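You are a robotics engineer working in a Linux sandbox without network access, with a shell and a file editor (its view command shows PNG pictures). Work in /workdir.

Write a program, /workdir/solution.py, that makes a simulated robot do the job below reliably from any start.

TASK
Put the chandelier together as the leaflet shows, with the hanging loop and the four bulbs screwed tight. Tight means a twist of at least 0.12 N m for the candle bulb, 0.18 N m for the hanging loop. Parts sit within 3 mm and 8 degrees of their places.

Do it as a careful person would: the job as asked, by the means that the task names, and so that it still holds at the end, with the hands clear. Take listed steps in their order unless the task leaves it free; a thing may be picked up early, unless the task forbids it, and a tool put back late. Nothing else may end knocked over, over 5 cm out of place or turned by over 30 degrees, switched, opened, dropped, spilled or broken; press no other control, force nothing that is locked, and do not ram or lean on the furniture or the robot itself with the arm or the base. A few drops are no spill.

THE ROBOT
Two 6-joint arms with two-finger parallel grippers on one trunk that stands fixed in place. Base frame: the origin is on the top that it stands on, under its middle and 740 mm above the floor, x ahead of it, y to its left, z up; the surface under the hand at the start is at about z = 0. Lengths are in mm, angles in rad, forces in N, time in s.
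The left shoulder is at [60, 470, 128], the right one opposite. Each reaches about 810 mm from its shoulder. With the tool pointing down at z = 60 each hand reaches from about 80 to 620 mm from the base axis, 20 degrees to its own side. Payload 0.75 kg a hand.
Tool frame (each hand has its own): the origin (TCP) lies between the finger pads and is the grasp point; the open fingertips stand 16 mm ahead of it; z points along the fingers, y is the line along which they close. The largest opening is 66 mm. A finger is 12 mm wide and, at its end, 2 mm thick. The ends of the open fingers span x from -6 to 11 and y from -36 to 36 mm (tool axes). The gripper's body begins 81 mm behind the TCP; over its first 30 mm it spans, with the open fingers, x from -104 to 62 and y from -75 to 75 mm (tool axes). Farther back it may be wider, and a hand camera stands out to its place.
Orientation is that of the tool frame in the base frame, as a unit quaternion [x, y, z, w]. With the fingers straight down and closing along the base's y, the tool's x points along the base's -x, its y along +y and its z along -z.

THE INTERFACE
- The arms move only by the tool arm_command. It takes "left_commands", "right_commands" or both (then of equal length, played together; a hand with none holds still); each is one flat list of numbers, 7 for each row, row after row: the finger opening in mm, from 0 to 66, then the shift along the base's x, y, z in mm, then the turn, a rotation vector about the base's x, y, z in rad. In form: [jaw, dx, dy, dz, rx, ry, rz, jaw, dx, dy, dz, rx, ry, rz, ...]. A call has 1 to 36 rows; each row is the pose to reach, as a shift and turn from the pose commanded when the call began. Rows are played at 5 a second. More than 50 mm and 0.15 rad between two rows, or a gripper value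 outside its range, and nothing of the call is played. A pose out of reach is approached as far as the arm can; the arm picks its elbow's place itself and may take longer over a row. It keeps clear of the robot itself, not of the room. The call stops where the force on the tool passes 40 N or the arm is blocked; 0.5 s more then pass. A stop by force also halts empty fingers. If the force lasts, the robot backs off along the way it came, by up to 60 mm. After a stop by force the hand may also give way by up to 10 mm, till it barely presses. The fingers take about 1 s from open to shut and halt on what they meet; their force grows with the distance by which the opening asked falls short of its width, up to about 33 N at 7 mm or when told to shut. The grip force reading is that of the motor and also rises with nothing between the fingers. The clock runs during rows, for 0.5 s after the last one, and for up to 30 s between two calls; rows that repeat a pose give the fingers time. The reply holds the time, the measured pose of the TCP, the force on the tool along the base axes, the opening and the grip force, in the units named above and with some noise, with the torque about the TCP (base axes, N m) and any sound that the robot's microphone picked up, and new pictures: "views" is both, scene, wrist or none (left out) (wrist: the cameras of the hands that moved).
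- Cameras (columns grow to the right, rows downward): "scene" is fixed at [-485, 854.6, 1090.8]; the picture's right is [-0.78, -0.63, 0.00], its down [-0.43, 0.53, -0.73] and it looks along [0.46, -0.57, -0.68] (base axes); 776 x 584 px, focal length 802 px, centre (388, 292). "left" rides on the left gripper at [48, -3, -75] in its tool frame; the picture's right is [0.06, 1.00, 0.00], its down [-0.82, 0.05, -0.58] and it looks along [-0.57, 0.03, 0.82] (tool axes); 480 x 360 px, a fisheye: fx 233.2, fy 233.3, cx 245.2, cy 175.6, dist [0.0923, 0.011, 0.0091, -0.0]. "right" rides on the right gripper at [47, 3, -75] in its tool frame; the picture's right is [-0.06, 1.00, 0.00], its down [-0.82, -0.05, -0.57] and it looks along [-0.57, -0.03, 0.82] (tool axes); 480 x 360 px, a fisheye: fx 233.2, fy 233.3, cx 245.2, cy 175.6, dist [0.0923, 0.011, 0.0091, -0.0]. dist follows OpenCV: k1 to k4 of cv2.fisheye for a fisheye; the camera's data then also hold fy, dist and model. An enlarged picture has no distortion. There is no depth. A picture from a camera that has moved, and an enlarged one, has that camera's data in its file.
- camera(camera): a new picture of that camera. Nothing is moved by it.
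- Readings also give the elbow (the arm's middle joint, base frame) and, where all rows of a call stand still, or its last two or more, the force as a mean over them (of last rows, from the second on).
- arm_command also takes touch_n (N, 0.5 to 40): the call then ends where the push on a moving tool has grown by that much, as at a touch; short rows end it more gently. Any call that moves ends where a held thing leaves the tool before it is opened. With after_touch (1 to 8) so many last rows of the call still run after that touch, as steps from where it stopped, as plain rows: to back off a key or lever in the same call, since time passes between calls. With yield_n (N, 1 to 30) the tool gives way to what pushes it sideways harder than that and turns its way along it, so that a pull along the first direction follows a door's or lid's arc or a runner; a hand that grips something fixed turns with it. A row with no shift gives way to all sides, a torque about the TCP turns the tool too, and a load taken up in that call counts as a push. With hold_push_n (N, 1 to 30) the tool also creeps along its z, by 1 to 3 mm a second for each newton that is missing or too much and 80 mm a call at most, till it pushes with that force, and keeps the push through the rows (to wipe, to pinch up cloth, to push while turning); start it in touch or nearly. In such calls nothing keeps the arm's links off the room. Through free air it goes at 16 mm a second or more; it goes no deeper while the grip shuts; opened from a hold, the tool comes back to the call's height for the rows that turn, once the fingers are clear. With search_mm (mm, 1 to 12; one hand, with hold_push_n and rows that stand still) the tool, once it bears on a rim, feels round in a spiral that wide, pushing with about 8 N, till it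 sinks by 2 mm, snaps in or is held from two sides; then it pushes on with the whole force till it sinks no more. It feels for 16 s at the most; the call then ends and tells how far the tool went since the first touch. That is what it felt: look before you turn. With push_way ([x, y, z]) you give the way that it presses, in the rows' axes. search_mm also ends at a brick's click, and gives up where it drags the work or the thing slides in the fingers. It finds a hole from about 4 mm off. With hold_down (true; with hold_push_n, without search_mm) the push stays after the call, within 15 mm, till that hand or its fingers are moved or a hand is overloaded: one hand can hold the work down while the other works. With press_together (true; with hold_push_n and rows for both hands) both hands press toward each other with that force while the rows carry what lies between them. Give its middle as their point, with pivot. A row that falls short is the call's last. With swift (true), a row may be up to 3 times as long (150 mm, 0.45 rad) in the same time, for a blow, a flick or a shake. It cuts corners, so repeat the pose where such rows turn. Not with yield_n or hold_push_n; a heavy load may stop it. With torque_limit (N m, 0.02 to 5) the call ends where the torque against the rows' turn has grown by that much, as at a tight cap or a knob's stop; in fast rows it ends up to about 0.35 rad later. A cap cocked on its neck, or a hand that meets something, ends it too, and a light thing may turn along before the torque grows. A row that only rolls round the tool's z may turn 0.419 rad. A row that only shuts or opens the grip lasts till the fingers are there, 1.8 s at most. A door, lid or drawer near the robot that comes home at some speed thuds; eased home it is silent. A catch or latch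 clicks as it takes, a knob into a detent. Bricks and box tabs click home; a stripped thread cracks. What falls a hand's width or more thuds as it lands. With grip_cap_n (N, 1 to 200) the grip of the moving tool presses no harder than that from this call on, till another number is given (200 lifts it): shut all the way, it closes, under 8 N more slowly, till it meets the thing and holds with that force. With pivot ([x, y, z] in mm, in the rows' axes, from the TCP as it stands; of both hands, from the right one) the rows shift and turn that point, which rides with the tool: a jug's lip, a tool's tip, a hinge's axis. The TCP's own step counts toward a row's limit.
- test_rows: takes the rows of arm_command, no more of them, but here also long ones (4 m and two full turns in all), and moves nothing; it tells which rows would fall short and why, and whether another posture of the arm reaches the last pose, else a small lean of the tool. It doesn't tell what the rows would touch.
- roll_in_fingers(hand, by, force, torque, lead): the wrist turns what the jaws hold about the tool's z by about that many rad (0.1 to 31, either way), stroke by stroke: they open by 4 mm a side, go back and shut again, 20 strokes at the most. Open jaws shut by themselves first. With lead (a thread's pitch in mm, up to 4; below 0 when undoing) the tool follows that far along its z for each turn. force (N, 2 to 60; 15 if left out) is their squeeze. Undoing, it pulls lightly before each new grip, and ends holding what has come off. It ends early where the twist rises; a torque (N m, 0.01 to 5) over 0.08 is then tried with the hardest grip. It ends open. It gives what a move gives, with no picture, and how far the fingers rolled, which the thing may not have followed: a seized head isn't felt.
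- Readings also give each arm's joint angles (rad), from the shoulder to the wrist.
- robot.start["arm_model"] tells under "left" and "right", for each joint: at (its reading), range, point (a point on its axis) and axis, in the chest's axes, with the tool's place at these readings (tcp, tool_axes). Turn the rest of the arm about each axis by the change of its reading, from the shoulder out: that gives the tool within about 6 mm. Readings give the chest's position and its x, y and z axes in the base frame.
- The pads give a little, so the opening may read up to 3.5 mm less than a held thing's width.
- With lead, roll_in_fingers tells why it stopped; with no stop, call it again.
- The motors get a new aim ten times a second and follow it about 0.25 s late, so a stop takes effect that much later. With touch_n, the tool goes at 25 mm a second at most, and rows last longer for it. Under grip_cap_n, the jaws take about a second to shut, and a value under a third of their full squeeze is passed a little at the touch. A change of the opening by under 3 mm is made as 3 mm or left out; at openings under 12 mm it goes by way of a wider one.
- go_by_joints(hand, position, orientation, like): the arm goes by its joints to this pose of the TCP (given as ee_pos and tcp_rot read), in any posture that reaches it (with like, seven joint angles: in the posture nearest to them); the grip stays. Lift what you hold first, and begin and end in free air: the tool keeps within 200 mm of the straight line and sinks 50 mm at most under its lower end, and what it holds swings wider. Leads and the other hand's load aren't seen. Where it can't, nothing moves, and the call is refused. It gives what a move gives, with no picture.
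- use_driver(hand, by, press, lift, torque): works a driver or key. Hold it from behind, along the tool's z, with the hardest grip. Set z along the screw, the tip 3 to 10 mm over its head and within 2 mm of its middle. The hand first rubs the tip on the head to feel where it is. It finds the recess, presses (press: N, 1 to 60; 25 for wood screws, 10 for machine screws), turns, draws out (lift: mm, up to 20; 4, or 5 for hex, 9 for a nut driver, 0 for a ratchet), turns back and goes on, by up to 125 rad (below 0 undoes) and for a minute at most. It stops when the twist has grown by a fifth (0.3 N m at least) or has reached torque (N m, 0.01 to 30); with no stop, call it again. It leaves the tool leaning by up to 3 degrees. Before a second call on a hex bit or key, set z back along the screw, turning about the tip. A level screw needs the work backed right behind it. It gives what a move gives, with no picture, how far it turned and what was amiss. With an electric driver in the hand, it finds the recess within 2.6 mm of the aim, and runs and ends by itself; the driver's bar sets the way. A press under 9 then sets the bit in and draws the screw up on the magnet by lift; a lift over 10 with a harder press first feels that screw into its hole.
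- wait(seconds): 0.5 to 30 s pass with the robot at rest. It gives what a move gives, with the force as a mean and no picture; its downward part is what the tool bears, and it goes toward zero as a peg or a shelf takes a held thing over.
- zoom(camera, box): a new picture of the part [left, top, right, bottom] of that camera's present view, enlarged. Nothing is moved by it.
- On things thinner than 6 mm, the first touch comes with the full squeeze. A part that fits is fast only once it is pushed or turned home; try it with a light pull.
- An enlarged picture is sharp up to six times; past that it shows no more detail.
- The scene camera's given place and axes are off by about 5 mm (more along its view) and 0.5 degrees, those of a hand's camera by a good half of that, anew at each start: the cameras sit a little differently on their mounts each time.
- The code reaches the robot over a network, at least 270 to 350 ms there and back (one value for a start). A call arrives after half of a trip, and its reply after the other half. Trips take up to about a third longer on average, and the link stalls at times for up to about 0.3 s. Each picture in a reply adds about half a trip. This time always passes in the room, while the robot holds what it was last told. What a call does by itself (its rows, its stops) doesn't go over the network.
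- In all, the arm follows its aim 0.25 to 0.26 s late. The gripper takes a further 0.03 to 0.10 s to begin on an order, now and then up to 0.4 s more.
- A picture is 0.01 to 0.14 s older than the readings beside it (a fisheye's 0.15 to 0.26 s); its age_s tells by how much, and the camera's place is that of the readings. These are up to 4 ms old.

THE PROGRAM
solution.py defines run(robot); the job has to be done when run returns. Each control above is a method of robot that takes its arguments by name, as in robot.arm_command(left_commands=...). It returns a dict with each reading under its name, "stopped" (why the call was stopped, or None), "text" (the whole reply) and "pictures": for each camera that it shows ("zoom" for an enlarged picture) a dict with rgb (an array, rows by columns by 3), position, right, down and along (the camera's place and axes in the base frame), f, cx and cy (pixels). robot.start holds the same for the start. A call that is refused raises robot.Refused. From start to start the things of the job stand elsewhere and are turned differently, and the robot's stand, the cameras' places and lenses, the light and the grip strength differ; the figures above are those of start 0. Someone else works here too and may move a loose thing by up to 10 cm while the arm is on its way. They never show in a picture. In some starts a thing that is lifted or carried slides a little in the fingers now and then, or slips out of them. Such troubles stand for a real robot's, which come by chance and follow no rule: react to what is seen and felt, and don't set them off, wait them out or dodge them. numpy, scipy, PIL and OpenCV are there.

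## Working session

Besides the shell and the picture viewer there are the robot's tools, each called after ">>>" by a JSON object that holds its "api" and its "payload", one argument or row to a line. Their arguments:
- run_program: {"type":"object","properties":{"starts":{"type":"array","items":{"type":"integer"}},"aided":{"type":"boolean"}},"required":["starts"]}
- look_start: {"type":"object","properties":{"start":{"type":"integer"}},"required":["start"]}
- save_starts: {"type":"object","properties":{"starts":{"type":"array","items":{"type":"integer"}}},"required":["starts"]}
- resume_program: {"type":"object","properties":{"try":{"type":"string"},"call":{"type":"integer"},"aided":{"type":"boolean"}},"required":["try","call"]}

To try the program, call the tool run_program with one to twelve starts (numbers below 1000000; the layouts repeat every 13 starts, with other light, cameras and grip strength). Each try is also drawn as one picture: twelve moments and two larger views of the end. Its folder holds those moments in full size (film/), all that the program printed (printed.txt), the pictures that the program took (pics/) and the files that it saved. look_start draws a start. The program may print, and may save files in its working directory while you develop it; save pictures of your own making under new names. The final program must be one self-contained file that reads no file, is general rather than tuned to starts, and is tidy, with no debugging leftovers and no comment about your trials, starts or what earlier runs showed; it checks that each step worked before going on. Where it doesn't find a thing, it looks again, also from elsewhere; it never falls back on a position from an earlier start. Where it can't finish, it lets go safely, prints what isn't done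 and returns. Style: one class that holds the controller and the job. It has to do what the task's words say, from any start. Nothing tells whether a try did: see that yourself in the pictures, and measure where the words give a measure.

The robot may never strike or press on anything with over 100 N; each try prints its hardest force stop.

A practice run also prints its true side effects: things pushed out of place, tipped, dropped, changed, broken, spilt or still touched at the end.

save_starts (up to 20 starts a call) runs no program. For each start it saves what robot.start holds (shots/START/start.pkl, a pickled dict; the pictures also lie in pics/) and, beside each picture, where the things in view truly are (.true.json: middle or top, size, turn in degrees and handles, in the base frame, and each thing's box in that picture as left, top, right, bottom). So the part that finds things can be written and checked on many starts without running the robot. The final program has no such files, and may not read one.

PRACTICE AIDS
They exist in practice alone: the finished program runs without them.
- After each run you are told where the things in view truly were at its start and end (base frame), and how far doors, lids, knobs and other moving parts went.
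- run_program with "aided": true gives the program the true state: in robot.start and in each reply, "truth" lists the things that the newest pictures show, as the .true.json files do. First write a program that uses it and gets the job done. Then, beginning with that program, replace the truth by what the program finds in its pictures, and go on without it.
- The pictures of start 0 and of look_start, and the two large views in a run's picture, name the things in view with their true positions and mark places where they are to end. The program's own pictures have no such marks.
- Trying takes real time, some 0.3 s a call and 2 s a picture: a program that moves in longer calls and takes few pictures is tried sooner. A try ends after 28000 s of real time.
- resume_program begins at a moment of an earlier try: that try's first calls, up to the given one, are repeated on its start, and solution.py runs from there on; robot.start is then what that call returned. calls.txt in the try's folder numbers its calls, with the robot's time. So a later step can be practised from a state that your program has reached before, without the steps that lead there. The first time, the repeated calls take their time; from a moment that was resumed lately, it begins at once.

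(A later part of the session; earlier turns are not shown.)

```bash
cd /workdir && cat src/p3*.py src/p4*.py
```

```text
# ---------------------------------------------------------------- Pictures

CELL = 2.0
TABLE = np.mgrid[-90:520:CELL, -600:600:CELL, 0:1][..., 0].transpose(1, 2, 0)


def above(value, limit, width):
    """A soft threshold that goes from 0 to 1 within 'width' on either side of the limit."""
    return np.clip(0.5 + (value - limit) / (2 * width), 0, 1)


def lens(data):
    """The lens of a picture, with the camera's pose as the robot reads it."""
    axes = Rotation.from_matrix(np.column_stack([data["right"], data["down"], data["along"]])).as_matrix()
    return Record(pose=pose(data["position"], axes), size=np.array(data["rgb"].shape[1::-1]),
                  focal=np.array([data["f"], data.get("fy", data["f"])], float),
                  centre=np.array([data["cx"], data["cy"]]) - 0.5,
                  bend=np.r_[data["dist"][::-1], 1] if data.get("model") == "fisheye" else None)


def project(picture, points):
    local = (np.asarray(points, float) - picture.pose[:3, 3]) @ picture.pose[:3, :3]
    if picture.bend is None:
        return local[..., :2] / np.maximum(local[..., 2:], 1e-3) * picture.focal + picture.centre
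    off = np.maximum(np.linalg.norm(local[..., :2], axis=-1, keepdims=True), 1e-9)
    angle = np.arctan2(off, local[..., 2:])
    bent = angle * np.polyval(picture.bend, np.minimum(angle, 1.4) ** 2)
    return local[..., :2] / off * bent * picture.focal + picture.centre


def ground(picture, pixels, height=0.0):
    """Where the rays of these pixels meet a level plane."""
    flat = (np.asarray(pixels, float) - picture.centre) / picture.focal
    if picture.bend is not None:
        bent = angle = np.maximum(np.linalg.norm(flat, axis=-1, keepdims=True), 1e-9)
        for _ in range(8):
            angle = bent / np.polyval(picture.bend, angle ** 2)
        flat = flat / bent * np.tan(angle)
    rays = np.concatenate([flat, np.ones_like(flat[..., :1])], -1) @ picture.pose[:3, :3].T
    return picture.pose[:3, 3] + rays * (height - picture.pose[2, 3]) / np.minimum(rays[..., 2:], -1e-3)


def inside(picture, pixels, margin=4):
    return ((pixels >= margin) & (pixels <= picture.size - 1 - margin)).all(-1)


def sample(image, pixels):
    flat = np.asarray(pixels, np.float32).reshape(-1, 2)
    block = np.resize(flat, (len(flat) // 1024 + 1, 1024, 2))
    values = cv2.remap(image, block, None, cv2.INTER_LINEAR, borderMode=cv2.BORDER_REPLICATE)
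    return values.reshape(-1, *image.shape[2:])[:len(flat)].reshape(*pixels.shape[:-1], *image.shape[2:])


def sort_colours(picture, rgb, wood):
    """Gives the picture a map of each material. Colours are taken relative to the table's wood,
    which is looked for near the colour it had before; that colour is returned."""
    rgb = np.asarray(rgb, np.float32)
    picture.tones = np.sqrt(cv2.GaussianBlur(rgb, (0, 0), 0.7) + 8) * 16
    across, down = (cv2.Sobel(picture.tones, cv2.CV_32F, *order, scale=1 / 8) for order in ((1, 0), (0, 1)))
    slopes = (across + 1j * down) ** 2
    picture.grain = slopes.sum(2) / (np.abs(slopes).sum(2) + 25)
    logs = np.log(cv2.GaussianBlur(rgb, (0, 0), 0.9) + 12)
    colour = np.dstack([logs[..., 0] - logs[..., 1], logs[..., 1] - logs[..., 2], logs[..., 1]])
    grid = np.mgrid[2:picture.size[0]:6, 2:picture.size[1]:6].reshape(2, -1).T
    x, y, _ = ground(picture, grid).T
    samples = colour[grid[:, 1], grid[:, 0]][(x > -60) & (x < 480) & (np.abs(y) < 560)]
    wood, widths = (np.array([0.19, 0.33, 5.0]), (0.12, 0.07, 0.04)) if wood is None else (wood, (0.06, 0.04))
    for width in widths:
        alike = (np.abs(samples - wood) < [width, 2 * width, 0.7]).all(1)
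        if alike.sum() > 200:
            wood = np.median(samples[alike], axis=0)
    red, yellow, light = np.moveaxis(colour - wood.astype(np.float32), -1, 0)
    pure_red, pure_yellow = red + 0.11 * light, yellow + 0.35 * light
    lit, pale = above(light, -1.15, 0.2), above(-pure_red, 0.04, 0.02) * above(red, -0.24, 0.04)
    picture.materials = {
        "black": above(-light, 0.95, 0.3) * above(-yellow, -0.8, 0.2),
        "brass": above(pure_yellow, 0.3, 0.18) * lit * above(0.06 * yellow - red, -0.17, 0.04),
        "cream": pale * lit * above(pure_yellow, -0.15, 0.05),
        "white": pale * above(light, -0.5, 0.2) * above(-pure_yellow, 0.09, 0.04),
        "teal": above(-red, 0.17, 0.08) * above(yellow - 0.3 * red, -0.36, 0.06) * above(-light, -0.05, 0.15),
        "brown": (above(pure_red - 0.04 * yellow, 0.07, 0.03) * above(light, -1.45, 0.2)
                  * above(-pure_yellow, -0.65, 0.2)),
    }
    return wood


def edge_points(picture, material, points, normals, outer):
    """Edge points with their pixels, their normals in the picture, and their 'gain': how many
    pixels each moves along that normal for a millimetre along each base axis."""
    pixels = project(picture, points)
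    slopes = np.stack([project(picture, points + 0.05 * axis) - pixels for axis in np.eye(3)], 1) / 0.05
    across = np.linalg.solve(slopes.transpose(0, 2, 1) @ slopes + 1e-9 * np.eye(2),
                             slopes.transpose(0, 2, 1) @ normals[..., None])[..., 0]
    scale = 1 / np.maximum(np.linalg.norm(across, axis=1, keepdims=True), 1e-9)
    return Record(material=material, points=points, pixels=pixels, normals=across * scale,
                  gains=normals * scale, outer=outer)


def piece_edges(picture, piece, place, hidden=None, spacing=2.5):
    """The edges of a piece at this place. Those for which hidden(points) holds are left out."""
    eye = apply(inverse(place), picture.pose[:3, 3])
    spacing *= np.linalg.norm(eye - piece.middle) / picture.focal[0]
    points, normals, outer = outline(piece, eye, spacing)
    points, normals = apply(place, points), normals @ place[:3, :3].T
    seen = np.ones(len(points), bool) if hidden is None else inside(picture, project(picture, points)) & ~hidden(points)
    edges = edge_points(picture, piece.material, points[seen], normals[seen], outer[seen])
    edges.in_view = (seen & outer).sum() / max(outer.sum(), 1)
    return edges


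def finger_edges(picture, tool, side, opening):
    corners, points, normals = apply(tool, finger_outline(side, opening)), [], []
    for start, count in ((0, 14), (2, 6), (3, 14)):
        way = corners[start + 1] - corners[start]
        points.append(corners[start] + (np.arange(count)[:, None] + 0.8) / (count + 0.6) * way)
        normals.append(side * unit(np.cross(points[-1] - picture.pose[:3, 3], way)))
    points, normals = np.vstack(points), np.vstack(normals)
    seen = inside(picture, project(picture, points))
    return edge_points(picture, "black", points[seen], normals[seen], np.ones(seen.sum(), bool))


def across_edges(image, edges, reach):
    """The image along each edge's normal, pixel by pixel, smoothed along the edge."""
    line = edges.pixels[:, None] + np.arange(-reach, reach + 1)[:, None] * edges.normals[:, None]
    aside = edges.normals[:, None, ::-1] * [1.2, -1.2]
    return sum(sample(image, line + k * aside) for k in (-1, 0, 1)) / 3


def measure(picture, edges, reach):
    """Looks for the edges up to 'reach' pixels from where they are expected. Gives the share of the
    outline that was found, and the normal equations for a twist about the edges' middle."""
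    span, rows = int(reach * 1.42) + 4, np.arange(len(edges.pixels))
    tones = across_edges(picture.tones, edges, span + 1)
    slope = np.linalg.norm(tones[:, 2:] - tones[:, :-2], axis=-1) / 2
    material = across_edges(picture.materials[edges.material], edges, span + 3)
    within, beyond = np.maximum(material[:, 1:-5], material[:, 2:-4]), (material[:, 5:-1] + material[:, 6:]) / 2
    deeper = maximum_filter1d(material, 7, axis=1, origin=3)[:, 2:-4]
    likeness = np.where(edges.outer[:, None], np.clip(np.maximum(within, 0.6 * deeper) - beyond, 0, 1),
                        0.6 * np.maximum(within, beyond))
    evidence = slope / (slope + 4) * (0.2 + 0.8 * likeness)

    steps = np.arange(-reach, reach + 0.1, 0.5 if reach < 4 else 1)
    shifts = np.stack(np.meshgrid(steps, steps), -1).reshape(-1, 2)
    part, whole = np.modf(shifts @ edges.normals.T + span)
    scores = (evidence[rows, whole.astype(int)] * (1 - part) + evidence[rows, whole.astype(int) + 1] * part).mean(1)
    shift = shifts[np.argmax(scores * (1 - 0.15 * (shifts ** 2).sum(1) / reach ** 2))]

    before, here, after = slope[:, :-2], slope[:, 1:-1], slope[:, 2:]
    offsets = np.arange(1 - span, span) + np.clip((after - before) / np.maximum(4 * here - 2 * (before + after), 1e-6),
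                                                  -0.5, 0.5)
    merit = np.where((here > before) & (here >= after), evidence[:, 1:-1], 0)
    merit = merit * np.exp(-0.35 * (offsets - (edges.normals @ shift)[:, None]) ** 2)
    offsets, merit = offsets[rows, merit.argmax(1)], merit.max(1)
    trust = np.clip((merit - 0.08) / 0.4, 0, 1) * np.where(edges.outer, 1, 0.4)
    for _ in range(3):
        weights = trust / (1 + ((offsets - edges.normals @ shift) / 0.7) ** 2)
        weighted = edges.normals.T * weights
        shift = np.linalg.solve(weighted @ edges.normals + 0.1 * np.eye(2), weighted @ offsets + 0.1 * shift)
    found = (np.abs(offsets - edges.normals @ shift) < 1.2) & (merit > 0.25)

    # All edges of a piece share errors: of its model, and of how far its colour bleeds outward.
    middle = edges.points.mean(0)
    pixel = np.linalg.norm(middle - picture.pose[:3, 3]) / picture.focal[0]
    shared = np.diag(np.r_[[0.05 + 0.12 * pixel] * 3, [0.012] * 3, 0.25 + 0.08 / pixel] ** 2)
    design = np.column_stack([edges.gains, np.cross(edges.points - middle, edges.gains), edges.outer])
    weighted = design.T * weights / 0.5 ** 2
    discount = np.linalg.inv(np.eye(7) + weighted @ design @ shared)
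    return Record(share=np.average(found, weights=1 + edges.outer), middle=middle, shift=shift,
                  matrix=(discount @ weighted @ design)[:6, :6], vector=(discount @ weighted @ offsets)[:6])


def presence(picture, piece, stance, tile=60):
    """For each pixel, how well colour and edges fit the piece with its middle there, standing in
    this stance. It is NaN where the picture cannot tell."""
    layers = picture.materials[piece.material], picture.grain.real, picture.grain.imag
    middle, scores = apply(stance, piece.middle), np.full(picture.size[::-1], np.nan, np.float32)
    for left, top in np.mgrid[:picture.size[0]:tile, :picture.size[1]:tile].reshape(2, -1).T:
        pixel = np.array([left, top]) + tile // 2
        spot = ground(picture, pixel, middle[2])
        distance = np.linalg.norm(spot - picture.pose[:3, 3])
        if not 2.5 * piece.size < distance < 2.5 * picture.focal[0]:
            continue
        half = int(1.5 * piece.size * picture.focal[0] / distance) + 10
        first, last = np.maximum([top - half, left - half], 0), np.array([top, left]) + tile + half
        window = np.s_[first[0]:last[0], first[1]:last[1]]
        scores[top:top + tile, left:left + tile] = 0
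        if (layers[0][window] > 0.4).sum() < 12:
            continue
        edges = piece_edges(picture, piece, pose(spot - middle) @ stance, spacing=1.5)
        kernels = np.zeros((3, 2 * half + 1, 2 * half + 1), np.float32)
        depth = max(1.5, 1.5 * picture.focal[0] / distance)
        weights = np.where(edges.outer, 1, 0.6)
        grain = (edges.normals @ [1, 1j]) ** 2 * weights / weights.sum()
        inward = edges.outer / edges.outer.sum()
        for layer, offset, values in ((0, -depth, inward), (0, depth, -inward), (1, 0, grain.real), (2, 0, grain.imag)):
            cells = np.round(edges.pixels - pixel + offset * edges.normals).clip(-half, half).astype(int) + half
            np.add.at(kernels[layer], (cells[:, 1], cells[:, 0]), values)
        colour, *sides = (cv2.filter2D(layer[window], -1, kernel, borderType=cv2.BORDER_CONSTANT)
                          for layer, kernel in zip(layers, kernels))
        patch = np.maximum(sum(sides), 0) * (0.3 + np.maximum(colour, 0))
        scores[top:top + tile, left:left + tile] = patch[top - first[0]:, left - first[1]:][:tile, :tile]
    return scores


def on_table(picture, image, height):
    """The image's values for the points at this height above the table; NaN where they are out of sight."""
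    points, to_tool = TABLE + height * UP, picture.mount @ inverse(picture.pose)
    pixels = project(picture, points)
    hidden = behind_fingers(apply(to_tool, points.reshape(-1, 3)), picture.mount[:3, 3], picture.opening)
    return np.where(inside(picture, pixels, 12) & ~hidden.reshape(TABLE.shape[:2]), sample(image, pixels), np.nan)


def fused(maps):
    """The mean of maps of the table, held down where few of them have a value."""
    total = sum(cv2.dilate(np.nan_to_num(scores), np.ones((3, 3))) * np.isfinite(scores) for scores in maps)
    return total / (np.isfinite(maps).sum(0) + 0.7)


def best_pose(headings, scores_for):
    """The best score on the maps of the table that scores_for(heading) gives, and the pose there."""
    best = (0, None)
    for heading in headings:
        scores = scores_for(heading)
        if scores.max() > best[0]:
            best = scores.max(), pose(TABLE.reshape(-1, 3)[scores.argmax()], turn(heading * UP))
    return best


def find_frame(picture):
    """The score and pose of the frame that best explains the picture's hub and posts."""
    maps = [np.nan_to_num(on_table(picture, presence(picture, piece, np.eye(4)), piece.middle[2]))
            for piece in PIECES["frame"][:2]]
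    hub, post = [(scores + 2 * cv2.dilate(scores, np.ones((7, 7)))) / 3 for scores in maps]

    def scores_for(heading):
        shifts = [np.round(-turn(heading * UP)[:2] @ place[:3, 3] / CELL).astype(int) for place in POSTS]
        return (2 * hub + sum(np.roll(post, shift, axis=(0, 1)) for shift in shifts)) / 6

    return best_pose(np.radians(np.arange(-45, 45, 2)), scores_for)


def find_leaflet(pictures):
    """The score and pose of the middle of the leaflet's foot, with x pointing away from the reader."""
    white = fused([on_table(picture, picture.materials["white"], 0) for picture in pictures]).astype(np.float32)
    cells = np.mgrid[-130:131, -130:131].transpose(1, 2, 0) * CELL

    def scores_for(heading):
        behind, aside = np.moveaxis(cells @ turn(heading * UP)[:2, :2], -1, 0)
        depth = np.minimum(behind, LEAFLET.width / 2 - np.abs(aside))
        kernel = np.sign(depth) * (np.abs(depth) < 15) * (behind < 60)
        return cv2.filter2D(white, -1, kernel / (kernel > 0).sum(), borderType=cv2.BORDER_CONSTANT) * (TABLE[..., 0] > 200)

    return best_pose(np.radians(np.arange(-40, 41, 2)), scores_for)
# ---------------------------------------------------------------- The robot

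OPEN, SCREW_OPENING = 66.0, 54.0
STROKE = 4.0
REACH = 580.0
HEADINGS = np.radians(np.arange(0, 360, 10))
WANDER = 0.002
SLACK = np.array([5.0, 8.0, 7.0, 1.5, 1.5, 3.0]) / 1000
SCATTER = np.array([2.5, 4.0, 3.5, 2.0, 2.0, 2.5]) / 1000
LEANS = (0.0, 0.15, 0.3, 0.4, 0.5, 0.6, -0.2, -0.35, -0.5)

# Views of the frame (distance, swing, lean) and of an arm's half of the table (x, y, swing, lean).
FRAME_VIEWS = [(400, 0, 0.3), (330, 0.8, 0.25), (300, -0.7, 0.1), (360, -0.3, 0.4), (340, 0.4, 0.1), (430, 0.3, 0.45)]
TABLE_VIEWS = [(90, 220, -0.9, -0.1), (130, 330, -1.2, -0.3), (330, 420, -0.2, -0.1), (290, 300, 0, -0.1),
               (300, 200, 0.9, 0.15)]
SIDE_VIEWS = [(distance, swing, lean) for distance in (250, 320, 400) for swing in np.linspace(-1.6, 1.6, 17)
              for lean in (0.2, 0.5, 0.8)]

# Balls (x, y, z, radius) that fill the hand, in the tool's axes; a finger's y counts from its face.
FINGER_BALLS = np.array([(0, 1.5, 13.5, 2.5), (5, 1.5, 13.5, 2.5), (-3, 3.5, 3, 4), (7, 3.5, 3, 4), (-6, 6, -10, 6),
                         (9, 6, -10, 6), (-9, 10, -30, 10), (12, 10, -30, 10), (-13, 14, -57, 15), (16, 14, -57, 15)])
HAND_BALLS = np.array([*[(x, y, -97, 17) for x in (-15, 15) for y in (-60, -30, 0, 30, 60)], (47, 0, -88, 17),
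                       (-80, 0, -108, 28), (-50, 0, -120, 25), (0, 0, -130, 38), (0, 0, -170, 35), (0, 0, -200, 35)])

# Upright cylinders (x, y, radius, bottom, top) around the robot's leaning mast, and (radius, top) of an arm's foot.
MAST = [(0, 0, 47, -50, 60), (-8, 0, 40, 60, 140), (-35, 0, 28, 140, 230), (-65, 0, 28, 230, 330), (-95, 0, 28, 330, 430)]
FOOT = [(100, 22), (62, 160)]


class Setback(Exception):
    """A step did not work."""
```

```bash
cd /workdir && cat src/p5*.py
```

```text
class Assembler:
    """The controller and the job."""

    def __init__(self, robot):
        self.robot = robot
        self.spread = np.zeros((0, 0))
        self.bodies = []
        self.arms = [self.new_arm(name) for name in ("left", "right")]
        self.frame = self.new_body("frame")
        self.parts = [self.new_body(kind) for kind, count in COUNTS.items() for _ in range(count)]
        self.loop = next(part for part in self.parts if part.kind == "loop")
        self.fixtures = MAST + [(*arm.points[1, :2], radius, -50, top) for arm in self.arms for radius, top in FOOT]
        self.leaflet, self.holes = None, []
        self.seats = [Record(kind=kind, parent=self.frame, place=place, entry=entry, rest=rest, part=None, done=False)
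                      for kind, place, entry, rest in STEPS]
        self.read(robot.start)

    def other(self, arm):
        return self.arms[arm is self.arms[0]]

    # ------------------------------------------------------------ What is known, and how well

    def new_slot(self, deviations):
        slot = slice(len(self.spread), len(self.spread) + len(deviations))
        self.spread = np.pad(self.spread, (0, len(deviations)))
        self.spread[slot, slot] = np.diag(np.square(deviations))
        return slot

    def new_body(self, kind, parent=None, place=None, deviations=(0,) * 6):
        """A rigid thing. Its pose is relative to its parent, and None while it is not found."""
        self.bodies.append(Record(kind=kind, parent=parent, pose=place, slot=self.new_slot(deviations),
                                  seen=0, in_view=0, last=None, tried=[]))
        return self.bodies[-1]

    def new_arm(self, name):
        """An arm. Its errors are six lasting joint offsets, six passing ones, and its foot's shift."""
        start, used = self.robot.start, [0, 1, 3, 4, 5, 6]
        model, chest = start["arm_model"][name], np.array(start["chest position"])
        arm = Record(kind="hand", name=name, used=used, at=np.array(model["at"])[used],
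                     limits=np.array(model["range"])[used], points=np.array(model["point"])[used] + chest,
                     axes=unit(np.array(model["axis"])[used]),
                     home=pose(model["tcp"] + chest, Rotation.from_matrix(np.transpose(model["tool_axes"])).as_matrix()),
                     errors=np.zeros(15), slot=self.new_slot([0.035] * 6 + [WANDER] * 6 + [3] * 3),
                     order=OPEN, load=None, wood=None, slack=SLACK.copy(), lag=np.r_[np.zeros(12), 0.02, 0.02],
                     lag_spread=np.diag(np.r_[3, 3, 6, [0.015] * 3, 2 * SCATTER, 0.01, 0.01] ** 2))
        arm.aim, arm.joints, arm.joints_seen = arm.home, arm.at, arm.at
        self.learn_lag(arm, arm.at)
        arm.lens = lens(start["pictures"][name])
        arm.mount = inverse(arm.home) @ arm.lens.pose
        arm.camera = self.new_body("camera", arm, arm.mount, [3] * 3 + [0.006] * 3)
        return arm

    def read(self, reply):
        for arm in self.arms:
            joints = np.array(reply[arm.name + "_joint angles"])[arm.used]
            tool, jacobian, _ = forward(arm, joints)
            lever = jacobian[:3]
            arm.joints = joints + lever.T @ np.linalg.solve(lever @ lever.T + 300 ** 2 * np.eye(3),
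                                                            reply[arm.name + "_ee_pos"] - tool[:3, 3])
            arm.opening = reply[arm.name + "_gripper_width"]
        return reply

    def locate(self, body):
        """A body's pose in the base frame, and the twist that each entry of the state gives it."""
        change = np.zeros((6, len(self.spread)))
        if body is None:
            return np.eye(4), change
        if body.kind == "hand":
            tool, jacobian, _ = forward(body, body.joints + body.errors[:6] + body.errors[6:12])
            change[:, body.slot] = np.hstack([jacobian, jacobian, np.eye(6, 3)])
            return pose(body.errors[12:]) @ tool, change
        parent, parent_change = self.locate(body.parent)
        place = parent @ body.pose
        change[:, body.slot] = np.kron(np.eye(2), parent[:3, :3])
        return place, change + carry(place[:3, 3] - parent[:3, 3]) @ parent_change

    def where(self, body):
        return self.locate(body)[0]

    def known(self):
        return [body for body in [self.frame, *self.parts] if body.pose is not None]

    def correct(self, step):
        for arm in self.arms:
            arm.errors = arm.errors + step[arm.slot]
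        for body in self.bodies:
            if body.pose is not None:
                body.pose = nudged(body.pose, step[body.slot])

    def doubt(self, body, deviations):
        self.spread[body.slot, body.slot] += np.diag(np.square(deviations))

    def assume(self, body, parent, place, deviations):
        """Puts a body at a pose relative to a parent and forgets what was known of it."""
        body.parent, body.pose = parent, place
        self.spread[body.slot], self.spread[:, body.slot] = 0, 0
        self.doubt(body, deviations)

    def let_errors_wander(self, arm):
        """The passing errors of the joints fade as the arm moves, and new ones take their place."""
        moved, arm.joints_seen = np.abs(arm.joints - arm.joints_seen), arm.joints
        kept = np.exp(-moved.max() / 1.5) * (1 - 0.03 * np.minimum(moved / 0.002, 1))
        index = np.arange(6, 12) + arm.slot.start
        arm.errors[6:12] *= kept
        self.spread[index] *= kept[:, None]
        self.spread[:, index] *= kept
        self.spread[index, index] += (1 - kept ** 2) * WANDER ** 2

    # ------------------------------------------------------------ Seeing

    def take_picture(self, arm, target=None, radius=None):
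        """A picture from this hand; with a target, an enlarged one of that radius around it."""
        if target is None:
            data = self.robot.camera(camera=arm.name)["pictures"][arm.name]
        else:
            view = arm.lens
            view.pose = self.where(arm.camera)
            half = np.clip(radius * view.focal[0] / np.linalg.norm(target - view.pose[:3, 3]), 45, 175)
            middle = np.clip(project(view, target), half, view.size - half)
            data = self.robot.zoom(camera=arm.name, box=[int(v) for v in (*middle - half, *middle + half)])
            data = data["pictures"]["zoom"]
        picture = lens(data)
        arm.joints = solve(arm, picture.pose @ inverse(arm.mount), arm.joints)
        for hand in self.arms:
            self.let_errors_wander(hand)
        picture.arm, picture.joints, picture.opening, picture.maps = arm, arm.joints, arm.opening, {}
        picture.pose, picture.mount = self.where(arm.camera), arm.camera.pose
        arm.wood = sort_colours(picture, data["rgb"], arm.wood)
        return picture

    def hidden(self, picture, pieces, own, points):
        """Which of the points are hidden by the fingers, or by a piece other than their own."""
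        arm, eye = picture.arm, picture.pose[:3, 3]
        to_tool = arm.camera.pose @ inverse(picture.pose)
        hidden, rays = behind_fingers(apply(to_tool, points), apply(to_tool, eye), arm.opening), unit(points - eye)
        for entry in pieces:
            if entry is not own:
                near = ~hidden & (np.linalg.norm(np.cross(rays, entry.middle - eye), axis=1) < entry.piece.size)
                if near.any():
                    hidden[near] = hides(entry.piece, apply(entry.back, points[near]), apply(entry.back, eye))
        return hidden

    def pieces_in_view(self, picture):
        other, pieces = self.other(picture.arm), []
        fingers = [Record(**{**vars(FINGER_CONE), "place": pose((2.5, side * (other.opening / 2 + 2), 17),
                                                                turn([np.pi + 0.2 * side, 0, 0]))}) for side in (-1, 1)]
        for body in [*self.known(), other]:
            whole, change = self.locate(body)
            for piece in PIECES.get(body.kind, fingers):
                place = whole @ piece.place
                middle = apply(place, piece.middle)
                depth = (middle - picture.pose[:3, 3]) @ picture.pose[:3, 2]
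                if depth > 10 and inside(picture, project(picture, middle), -piece.size * picture.focal[0] / depth):
                    pieces.append(Record(body=body, piece=piece, place=place, back=inverse(place), middle=middle,
                                         origin=whole[:3, 3], change=change))
        return pieces

    def observe(self, picture, spread, reach):
        """Measures each piece that should be in the picture, as far around as its place is in doubt."""
        arm = picture.arm
        picture.pose, camera_change = self.locate(arm.camera)
        eye, pieces = picture.pose[:3, 3], self.pieces_in_view(picture)
        wanted = [(entry.body, entry.origin, entry.change,
                   piece_edges(picture, entry.piece, entry.place, lambda p: self.hidden(picture, pieces, entry, p)))
                  for entry in pieces if entry.piece.material]
        if arm.load is None:
            tool, change = self.locate(arm)
            wanted += [(arm, tool[:3, 3], change, finger_edges(picture, tool, side, arm.opening)) for side in (-1, 1)]
        fits = []
        for body, origin, change, edges in wanted:
            if edges.outer.sum() >= 8:
                middle = edges.points.mean(0)
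                link = carry(middle - origin) @ change - carry(middle - eye) @ camera_change
                doubt = np.sqrt(((edges.gains @ link[:3] @ spread @ link[:3].T) * edges.gains).sum(1).max())
                fit = measure(picture, edges, int(np.clip(3 * doubt + 1, 2, reach)))
                fit.body, fit.link, fit.edges = body, link, edges
                fits.append(fit)
        return fits

    def weigh(self, fits, moved):
        """The step of the state that best agrees with the fits, leaving odd ones aside, and the
        spread after it. 'moved' is how far the state has already gone for this picture."""
        step = np.zeros(len(moved))
        for tolerance in (600, 150, 40, 10):
            matrix, vector = np.zeros_like(self.spread), np.zeros(len(moved))
            for fit in fits:
                rest = fit.vector - fit.matrix @ fit.link @ step
                weight = 1.0
                if step.any():
                    weight = 1 / (1 + rest @ np.linalg.solve(fit.matrix + 1e-6 * np.eye(6), rest) / tolerance)
                matrix += weight * fit.link.T @ fit.matrix @ fit.link
                vector += weight * fit.link.T @ fit.vector
            spread = np.linalg.solve(np.eye(len(moved)) + self.spread @ matrix, self.spread)
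            step = spread @ (vector + matrix @ moved) - moved
        return step, (spread + spread.T) / 2

    def match(self, picture, guess=None, reach=24):
        """Corrects the state by a picture, and notes for each body how well it was seen.
        A guess (body, pose) tells where in the picture the search is to begin."""
        moved, spread = np.zeros(len(self.spread)), self.spread
        if guess:
            (place, change), (camera, camera_change) = self.locate(guess[0]), self.locate(picture.arm.camera)
            matrix = np.diag([1, 1, 0.1, 100, 100, 2000])
            fit = Record(matrix=matrix, vector=matrix @ difference(guess[1], place),
                         link=change - carry(place[:3, 3] - camera[:3, 3]) @ camera_change)
            moved = self.weigh([fit], moved)[0]
            self.correct(moved)
        for turn_number in range(7):
            fits = self.observe(picture, spread + self.spread * 0.1 ** turn_number, max(3, reach >> turn_number))
            step, spread = self.weigh([fit for fit in fits if fit.share > 0.3], moved)
            self.correct(step)
            moved += step
            if turn_number and all(np.abs(fit.edges.gains @ fit.link[:3] @ step).max() < 0.5 for fit in fits):
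                break
        self.spread, picture.pose = spread, self.where(picture.arm.camera)
        for body in self.known():
            own = [fit for fit in fits if fit.body is body]
            counts = np.array([fit.edges.outer.sum() for fit in own])
            body.seen = counts @ [fit.share * (np.abs(fit.shift).max() < 2.5) for fit in own] / max(counts.sum(), 1)
            body.in_view = max([fit.edges.in_view for fit in own], default=0)
        return fits

    def best_place(self, pictures, pieces, places, reach):
        """That one of a body's possible poses at which the pictures show these pieces of it best."""
        return max(places, key=lambda place: sum(
            measure(picture, piece_edges(picture, piece, place @ piece.place), reach).share ** 2
            for picture in pictures for piece in pieces))

    def fit_ring(self, pictures, place, angles):
        """The loop's pose, turned by that one of these angles at which the pictures show its ring best."""
        return self.best_place(pictures, PIECES["loop"][1:], [place @ pose(axes=turn(angle * UP)) for angle in angles], 4)

    def fit_load(self, picture):
        """Looks for a load that has slid or tilted in the fingers. Where that helps, it is taken to lie there."""
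        arm, part = picture.arm, picture.arm.load
        tool, before, seen = self.where(arm), part.pose, part.seen
        pivot = pose(apply(before, GRIPS[part.kind].height * UP))
        places = [tool @ pivot @ pose((x, 0, z), turn([0, tilt, 0])) @ inverse(pivot) @ before
                  for tilt in np.linspace(-0.6, 0.6, 11) for x in (-5, 0, 5) for z in (-5, 0, 5, 10)]
        for place in (inverse(tool) @ self.best_place([picture], PIECES[part.kind][:1], places, 12), before):
            self.assume(part, arm, place, [2.5, 0.6, 2.5, 0.02, 0.06, 0.1 * (part.kind == "loop")])
            self.match(picture)
            if part.seen > seen + 0.1:
                break

    def look(self, arm, target=None, radius=None):
        """Takes a picture and corrects the state by it."""
        picture, loop = self.take_picture(arm, target, radius), self.loop
        if target is not None and loop.pose is not None and np.linalg.norm(self.where(loop)[:3, 3] - target) < 40:
            doubt = np.sqrt(self.spread[loop.slot, loop.slot][5, 5])
            if doubt > 0.06:
                place = self.fit_ring([picture], self.where(loop), np.linspace(-4, 4, 25) * min(doubt, 0.3))
                loop.pose = inverse(self.where(loop.parent)) @ place
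        self.match(picture)
        if arm.load is not None and arm.load.seen < 0.3:
            self.fit_load(picture)
        return picture

    def look_closely(self, arms, target, bodies, radius=65):
        """Looks at a point with each of these hands. Tells whether all the bodies were seen."""
        seen = []
        for arm in arms:
            self.look(arm, target, radius)
            seen.append([body.seen for body in bodies])
        return (np.mean(seen, axis=0) + np.max(seen, axis=0)).min() > 0.6
```

```bash
cd /workdir && cat src/p6*.py src/p7*.py
```

```text
    # ------------------------------------------------------------ Moving

    def readings_for(self, arm, tool, near):
        """What the joints will read when the tool truly has this pose."""
        errors = arm.errors[:6] + arm.errors[6:12]
        return solve(arm, pose(-arm.errors[12:]) @ tool, near + errors) - errors

    def stretch(self, arm, tool):
        """The way from the shoulder to the wrist when the tool has this pose."""
        wrist = apply(tool @ inverse(arm.home), arm.points[4])
        return wrist - arm.errors[12:] - arm.points[1]

    def posture(self, arm, tool):
        """The joint readings for a pose of the tool, or None if the arm cannot take it with ease."""
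        stretch = self.stretch(arm, tool)
        if np.linalg.norm(stretch) > REACH or np.linalg.norm(stretch[:2]) < 90:
            return None
        before = self.stretch(arm, arm.home)
        swing = np.arctan2(stretch[1], stretch[0]) - np.arctan2(before[1], before[0])
        joints = np.array([arm.at[0] + swing * arm.axes[0, 2], 0, 1.5, 0, 1.4, 0])
        reached, jacobian, _ = forward(arm, joints)
        joints[5] = difference(tool, reached)[3:] @ jacobian[3:, 5]
        joints = self.readings_for(arm, tool, joints)
        joints[5] = (joints[5] + np.pi) % (2 * np.pi) - np.pi
        free = (joints > arm.limits[:, 0] + 0.15).all() and (joints < arm.limits[:, 1] - 0.15).all()
        return joints if free and abs(joints[3]) < 1.3 and joints[4] > 0.35 else None

    def lag_terms(self, arm, joints):
        """How far each joint rests from its command is linear in the arm's 'lag': an offset of the
        commanded pose, a drift of each joint, and the sag of shoulder and elbow."""
        tool, jacobian, _ = forward(arm, joints)
        offset = np.linalg.solve(jacobian, block_diag(np.eye(3), tool[:3, :3]))
        return np.hstack([offset, np.eye(6), np.diag(jacobian[2] / 500)[:, 1:3]])

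    def command_for(self, arm, joints):
        return joints + self.lag_terms(arm, joints) @ arm.lag

    def learn_lag(self, arm, command):
        terms, noise = self.lag_terms(arm, arm.joints), np.diag(SCATTER ** 2)
        arm.lag_spread[6:12, 6:12] += 0.5 * noise
        gain = arm.lag_spread @ terms.T @ np.linalg.inv(terms @ arm.lag_spread @ terms.T + noise)
        arm.lag = arm.lag + gain @ (command - self.command_for(arm, arm.joints))
        arm.lag_spread -= gain @ terms @ arm.lag_spread

    def rows(self, arm, aims):
        return {arm.name + "_commands": [float(v) for aim in aims for v in (arm.order, *difference(aim, arm.aim))]}

    def allowed(self, arm, tools):
        """Whether the robot would take these poses one after the other without coming near itself."""
        joints = [self.posture(arm, tool) for tool in tools]
        if any(angles is None for angles in joints):
            return False
        aims = [forward(arm, self.command_for(arm, angles))[0] for angles in joints]
        return "short" not in self.robot.test_rows(**self.rows(arm, aims))["text"]

    def send(self, arm, aims, **options):
        """Plays a row for each commanded pose, and more where the step would be too long."""
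        steps = [step for start, goal in zip([arm.aim, *aims], aims) for step in line(start, goal, 45, 0.14)]
        for first in range(0, len(steps), 36):
            reply = self.read(self.robot.arm_command(**self.rows(arm, steps[first:first + 36]), **options))
            arm.aim = steps[first:first + 36][-1]
            if "out of reach" in reply["text"]:
                reply["stopped"] = "out of reach"
            if reply["stopped"]:
                arm.aim = forward(arm, self.command_for(arm, arm.joints))[0]
                arm.lag_spread[:6, :6] += np.diag(np.square([3] * 3 + [0.01] * 3))
                break
        for hand in self.arms:
            if hand.load is not None and hand.order == 0 and not self.holds(hand, hand.load.kind):
                raise Setback(f"the {hand.load.kind} has slipped out of the fingers")
        return reply

    def holds(self, arm, kind):
        """Whether the fingers have shut on something about as wide as a part of this kind."""
        return arm.order == 0 and -8 < arm.opening - GRIPS[kind].width < 2

    def drive(self, arm, tools, learn=True, **options):
        """Takes the tool through these poses. Each joint is commanded past its friction in the way
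        it goes, and at the end to the middle of that slack, where it stays put."""
        start = joints = anchor = arm.joints
        way, aims = np.zeros(6), []
        for tool in tools:
            joints = self.readings_for(arm, tool, joints)
            moving = np.abs(joints - anchor) > 0.001
            way, anchor = np.where(moving, np.sign(joints - anchor), way), np.where(moving, joints, anchor)
            command = self.command_for(arm, joints)
            aims.append(command + way * arm.slack)
        reply = self.send(arm, [forward(arm, aim)[0] for aim in [*aims, aims[-1], aims[-1], command]], **options)
        short = joints - arm.joints
        if learn and not reply["stopped"] and np.abs(short).max() < 0.06:
            self.learn_lag(arm, command)
            if np.abs(joints - start).max() < 0.08:
                arm.slack = np.clip(arm.slack + 0.2 * way * short, 0.4 * SLACK, 2 * SLACK)
        return reply

    def slide(self, arm, goal, step=12):
        """Moves the tool along a straight line."""
        self.move(arm, line(self.where(arm), goal, step))

    def press(self, arm, goal, step, **options):
        """Moves the tool along a straight line on which it may meet something."""
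        return self.drive(arm, line(self.where(arm), goal, step), learn=False, **options)

    def tip(self, arm):
        """The point that has to be placed exactly, in the tool's axes: the foot of the load, or the TCP."""
        return np.zeros(3) if arm.load is None else arm.load.pose[:3, 3]

    def fine_line(self, arm, way):
        """Poses that shift the tip a short way by the shoulder and the wrist alone. The waist and
        the elbow, whose friction would throw it aside, stay put."""
        tool, change = self.locate(arm)
        joints = change[:, arm.slot][:, [1, 3, 4]]
        angles = np.linalg.solve((carry(tool[:3, :3] @ self.tip(arm)) @ joints)[:3], way)
        return line(tool, nudged(tool, joints @ angles), 1.5)

    def settle(self, arm, goal, tolerance):
        """Brings the tool to rest at a pose, with its tip within the tolerance sideways."""
        for _ in range(7):
            tool = self.where(arm)
            way, tilt = apply(goal, self.tip(arm)) - apply(tool, self.tip(arm)), np.linalg.norm(difference(goal, tool)[3:])
            way[2] *= abs(way[2]) > 1.8
            if np.linalg.norm(way) < tolerance and tilt < 0.035:
                break
            self.move(arm, self.fine_line(arm, way) if np.linalg.norm(way) < 4 and tilt < 0.025 else line(tool, goal, 12))

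    def sink(self, arm, point, enough):
        """Lowers the tip toward a point, till it is less than 'enough' above it. Where friction
        keeps it short, a little more is asked for."""
        for extra in (0, 2.5, 5):
            way = point - apply(self.where(arm), self.tip(arm))
            if way[2] > -enough:
                break
            self.drive(arm, self.fine_line(arm, way - extra * UP), learn=False)

    def set_fingers(self, arm, opening, force=None, rows=6):
        arm.order = opening
        return self.send(arm, [arm.aim] * rows, **({"grip_cap_n": force} if force else {}))

    def obstacles(self, without=()):
        """Upright cylinders (x, y, radius, bottom, top) around all that stands on the table."""
        cylinders = list(self.fixtures)
        for body in self.known():
            if not any(body is other or body.parent is other for other in without):
                whole = self.where(body)
                for piece in PIECES[body.kind]:
                    rims = apply(whole @ piece.place, piece.rims)
                    middle = rims.mean(0)
                    radius = np.linalg.norm((rims - middle)[:, :2], axis=1).max()
                    cylinders.append((*middle[:2], radius, -50, rims[:, 2].max()))
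                if body is self.frame:
                    cylinders += [(*apply(whole, share * post[:3, 3])[:2], 10, -50, SHOULDER)
                                  for post in POSTS for share in (0.4, 0.6, 0.8)]
        return np.array(cylinders)

    def balls(self, tool, opening, load=None):
        """Balls (x, y, z, radius) that fill a hand at this pose, and its load."""
        fingers = FINGER_BALLS + [0, opening / 2, 0, 0]
        balls = np.vstack([fingers, fingers * [1, -1, 1, 1], HAND_BALLS])
        if load is not None:
            rims = np.vstack([apply(load.pose @ piece.place, piece.rims) for piece in PIECES[load.kind]])
            balls = np.vstack([balls, np.column_stack([rims, np.zeros(len(rims))])])
        return np.column_stack([apply(tool, balls[:, :3]), balls[:, 3]])

    def limbs(self, arm):
        """Cylinders around an arm's hand and forearm."""
        points = forward(arm, arm.joints)[2]
        forearm = np.column_stack([np.linspace(points[2], points[4], 6), np.full(6, 35)])
        x, y, z, radius = np.vstack([self.balls(self.where(arm), arm.opening, arm.load), forearm]).T
        return np.column_stack([x, y, radius, z - radius, z + radius])

    def room(self, points, cylinders):
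        """How far each point is from the nearest cylinder, or from the leaflet."""
        aside = np.linalg.norm(points[:, None, :2] - cylinders[:, :2], axis=-1) - cylinders[:, 2]
        over = np.maximum(points[:, 2:] - cylinders[:, 4], cylinders[:, 3] - points[:, 2:])
        room = (np.hypot(np.maximum(aside, 0), np.maximum(over, 0)) + np.minimum(np.maximum(aside, over), 0)).min(1)
        if self.leaflet is None:
            return room
        along, aside, off = apply(inverse(self.leaflet @ pose(axes=turn([0, -LEAFLET.slope, 0]))), points).T
        beyond = np.maximum([-along, along - LEAFLET.length, np.abs(aside) - LEAFLET.width / 2, off], 0)
        return np.minimum(room, np.linalg.norm(beyond, axis=0))

    def gaps(self, tool, opening, cylinders, load=None):
        """How far each ball of the hand, and of its load, is from the nearest obstacle."""
        balls = self.balls(tool, opening, load)
        return self.room(balls[:, :3], cylinders) - balls[:, 3]

    def route(self, arm, goal, joints, height):
        """Poses that rise to a height, as far as the arm reaches, cross over and sink to the goal."""
        start = self.where(arm)
        span = np.linalg.norm((goal - start)[:2, 3])
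        count = int(max(span / 24, np.abs(joints - arm.joints).max() / 0.085)) + 3
        shares = (1 - np.cos(np.linspace(0, np.pi, count + 1))) / 2
        level = []
        for share in shares:
            between = arm.joints + share * (joints - arm.joints) + arm.errors[:6] + arm.errors[6:12]
            tool = pose(start[:3, 3] + share * (goal - start)[:3, 3], forward(arm, between)[0][:3, :3])
            stretch = self.stretch(arm, tool)
            room = np.sqrt(max((REACH + 10) ** 2 - stretch[:2] @ stretch[:2], 0)) - stretch[2]
            level.append(raised(tool, np.clip(height - tool[2, 3], 0, max(room, 0))))
        return line(start, level[0], 20)[:-1], level, line(level[-1], goal, 16)

    def travel(self, arm, goal, first=True, lowest=90):
        """Goes to a pose by the lowest route that keeps well clear of everything. If this arm
        comes first, the other one makes way for it, unless it holds the frame."""
        joints, other, routes = self.posture(arm, goal), self.other(arm), []
        if joints is None:
            raise Setback(f"the {arm.name} arm cannot reach {goal[:3, 3].round()}")
        first = first and (other.order > 0 or other.load is not None)
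        cylinders = self.obstacles([arm]) if first else np.vstack([self.obstacles([arm, other]), self.limbs(other)])
        for height in range(lowest, 340, 30):
            up, across, down = self.route(arm, goal, joints, height)
            gap = min(self.gaps(tool, arm.opening, cylinders, arm.load).min() for tool in across)
            routes.append((min(round(gap), 35), -height, up + across + down))
            if gap >= 35:
                break
        route = max(routes, key=lambda entry: entry[:2])[2]
        balls, limbs = np.vstack([self.balls(tool, OPEN) for tool in route]), self.limbs(other)
        apart = np.linalg.norm(balls[:, None, :2] - limbs[:, :2], axis=-1) - limbs[:, 2] - balls[:, 3:]
        if first and apart.min() < 30:
            self.park(other)
        self.move(arm, route)

    def move(self, arm, tools, **options):
        """Drives through free air, where nothing should stop the arm."""
        reply = self.drive(arm, tools, **options)
        if reply["stopped"]:
            raise Setback(f"the {arm.name} arm was stopped: {reply['stopped']}")

    def park(self, arm, lowest=90):
        goal = pose((260, np.sign(arm.points[1, 1]) * 430, 240), hand_axes(0, 0))
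        if np.linalg.norm((self.where(arm) - goal)[:3, 3]) > 20:
            self.travel(arm, goal, False, lowest)

    def azimuth(self, arm, point):
        return np.arctan2(*(point - arm.points[1])[1::-1])

    def view_pose(self, arm, target, distance, swing, lean, ahead=0.4):
        """A pose of the tool from which its camera sees the target at this angle ahead of the fingers."""
        axes = hand_axes(self.azimuth(arm, target) + swing, lean)
        return pose(target - axes @ (arm.mount[:3, 3] + distance * turn([0, -ahead, 0])[:, 2]), axes)

    # ------------------------------------------------------------ Finding things

    def views(self, arm, entries):
        """Takes the hand to each of these views (target, distance, swing, lean) that it can reach."""
        for target, distance, swing, lean in entries:
            tool = self.view_pose(arm, target, distance, swing * np.sign(arm.points[1, 1]), lean)
            if self.posture(arm, tool) is not None and self.gaps(tool, OPEN, self.obstacles([arm])).min() > 20:
                self.travel(arm, tool, lowest=90 if self.leaflet is not None else 180)
                yield tool

    def find_frame_from(self, arm):
        """Finds the frame, wherever it stands, and sees it from three sides. This also measures
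        the errors of the arm. Gives the pictures that showed it."""
        pictures = []
        for distance, swing, lean in FRAME_VIEWS:
            middle = np.array([190.0, 0, 0]) if self.frame.pose is None else self.frame.pose[:3, 3]
            for _ in self.views(arm, [(middle + 60 * UP, distance, swing, lean)]):
                picture = self.take_picture(arm)
                score, place = find_frame(picture)
                if score > 0.22:
                    if self.frame.pose is None:
                        self.assume(self.frame, None, place, [40, 40, 0.3, 0.002, 0.002, 0.2])
                    quarters = round(difference(self.frame.pose, place)[5] / (np.pi / 2))
                    self.match(picture, (self.frame, place @ pose(axes=turn(quarters * np.pi / 2 * UP))))
                    pictures += [picture] * bool(self.frame.seen > 0.5)
            if len(pictures) == 3:
                break
        if len(pictures) < 2:
            raise Setback(f"the {arm.name} camera does not find the frame")
        return pictures

    def scan(self, arm, turned_by=0.0):
        """Pictures of an arm's half of the table."""
        side = np.sign(arm.points[1, 1])
        entries = [(np.array([x, side * y, 10.0]), 330, swing + turned_by, lean) for x, y, swing, lean in TABLE_VIEWS]
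        return [self.look(arm) for _ in self.views(arm, entries)]

    def survey(self):
        """Finds the frame, the leaflet and the parts."""
        pictures = []
        for arm in self.arms:
            self.park(arm, 290)
        for arm in self.arms:
            pictures += self.find_frame_from(arm) + self.scan(arm)
            self.park(arm, 180)
        for picture in pictures:
            arm = picture.arm
            tool = pose(arm.errors[12:]) @ forward(arm, picture.joints + arm.errors[:6])[0]
            picture.pose, picture.mount = tool @ arm.camera.pose, arm.camera.pose
        score, place = find_leaflet(pictures)
        self.leaflet = place if score > 0.3 else None
        self.spot(pictures)
        self.search(pictures=pictures)
        self.fixtures += [(*part.pose[:2, 3], 34, -50, 20) for part in self.loose("bulb")]

    def loose(self, kind=None):
        """The parts that are known to be on the table."""
        return [part for part in self.parts if part.pose is not None and part.parent is None and kind in (None, part.kind)]

    def missing(self):
        return [part for part in self.parts if part.pose is None]

    def spot(self, pictures):
        """Gives the missing parts the free places where the pictures show such a part best."""
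        for part in self.missing():
            piece, stance = PIECES[part.kind][0], pose(IN_RACK * UP * (part.kind == "bulb"))
            middle = apply(stance, piece.middle)
            for picture in pictures:
                if part.kind not in picture.maps:
                    picture.maps[part.kind] = on_table(picture, presence(picture, piece, stance), middle[2])
            scores = fused([picture.maps[part.kind] for picture in pictures])
            places, scores = TABLE[scores > 0.23], scores[scores > 0.23]
            free = self.room(places + middle, self.obstacles()) > GRIPS[part.kind].width / 2 - 5
            if free.any():
                place = pose(places[free][scores[free].argmax()]) @ stance
                if part.kind == "loop":
                    cell = tuple(((place[:2, 3] - TABLE[0, 0, :2]) // CELL).astype(int))
                    showing = [picture for picture in pictures if np.isfinite(picture.maps["loop"][cell])]
                    place = self.fit_ring(showing, place, HEADINGS[:18])
                self.assume(part, None, place, [4, 4, 0.2, 0.002, 0.002, 0.15 * (part.kind == "loop")])

    def search(self, near=None, pictures=()):
        """Looks for the missing parts, first around a place and then all over the table."""
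        pictures = list(pictures)
        arms = self.arms if near is None else sorted(self.arms, key=lambda arm: np.linalg.norm(arm.points[1] - near))
        if near is not None:
            entries = [(near * [1, 1, 0], 300, swing, lean) for swing, lean in ((-0.9, -0.2), (0, -0.1), (0.9, -0.2))]
            pictures += [self.look(arms[0]) for _ in self.views(arms[0], entries)]
            self.spot(pictures)
        for turned_by in (0.5, -0.5):
            for arm in arms:
                if self.missing():
                    pictures += self.scan(arm, turned_by)
                    self.spot(pictures)
```

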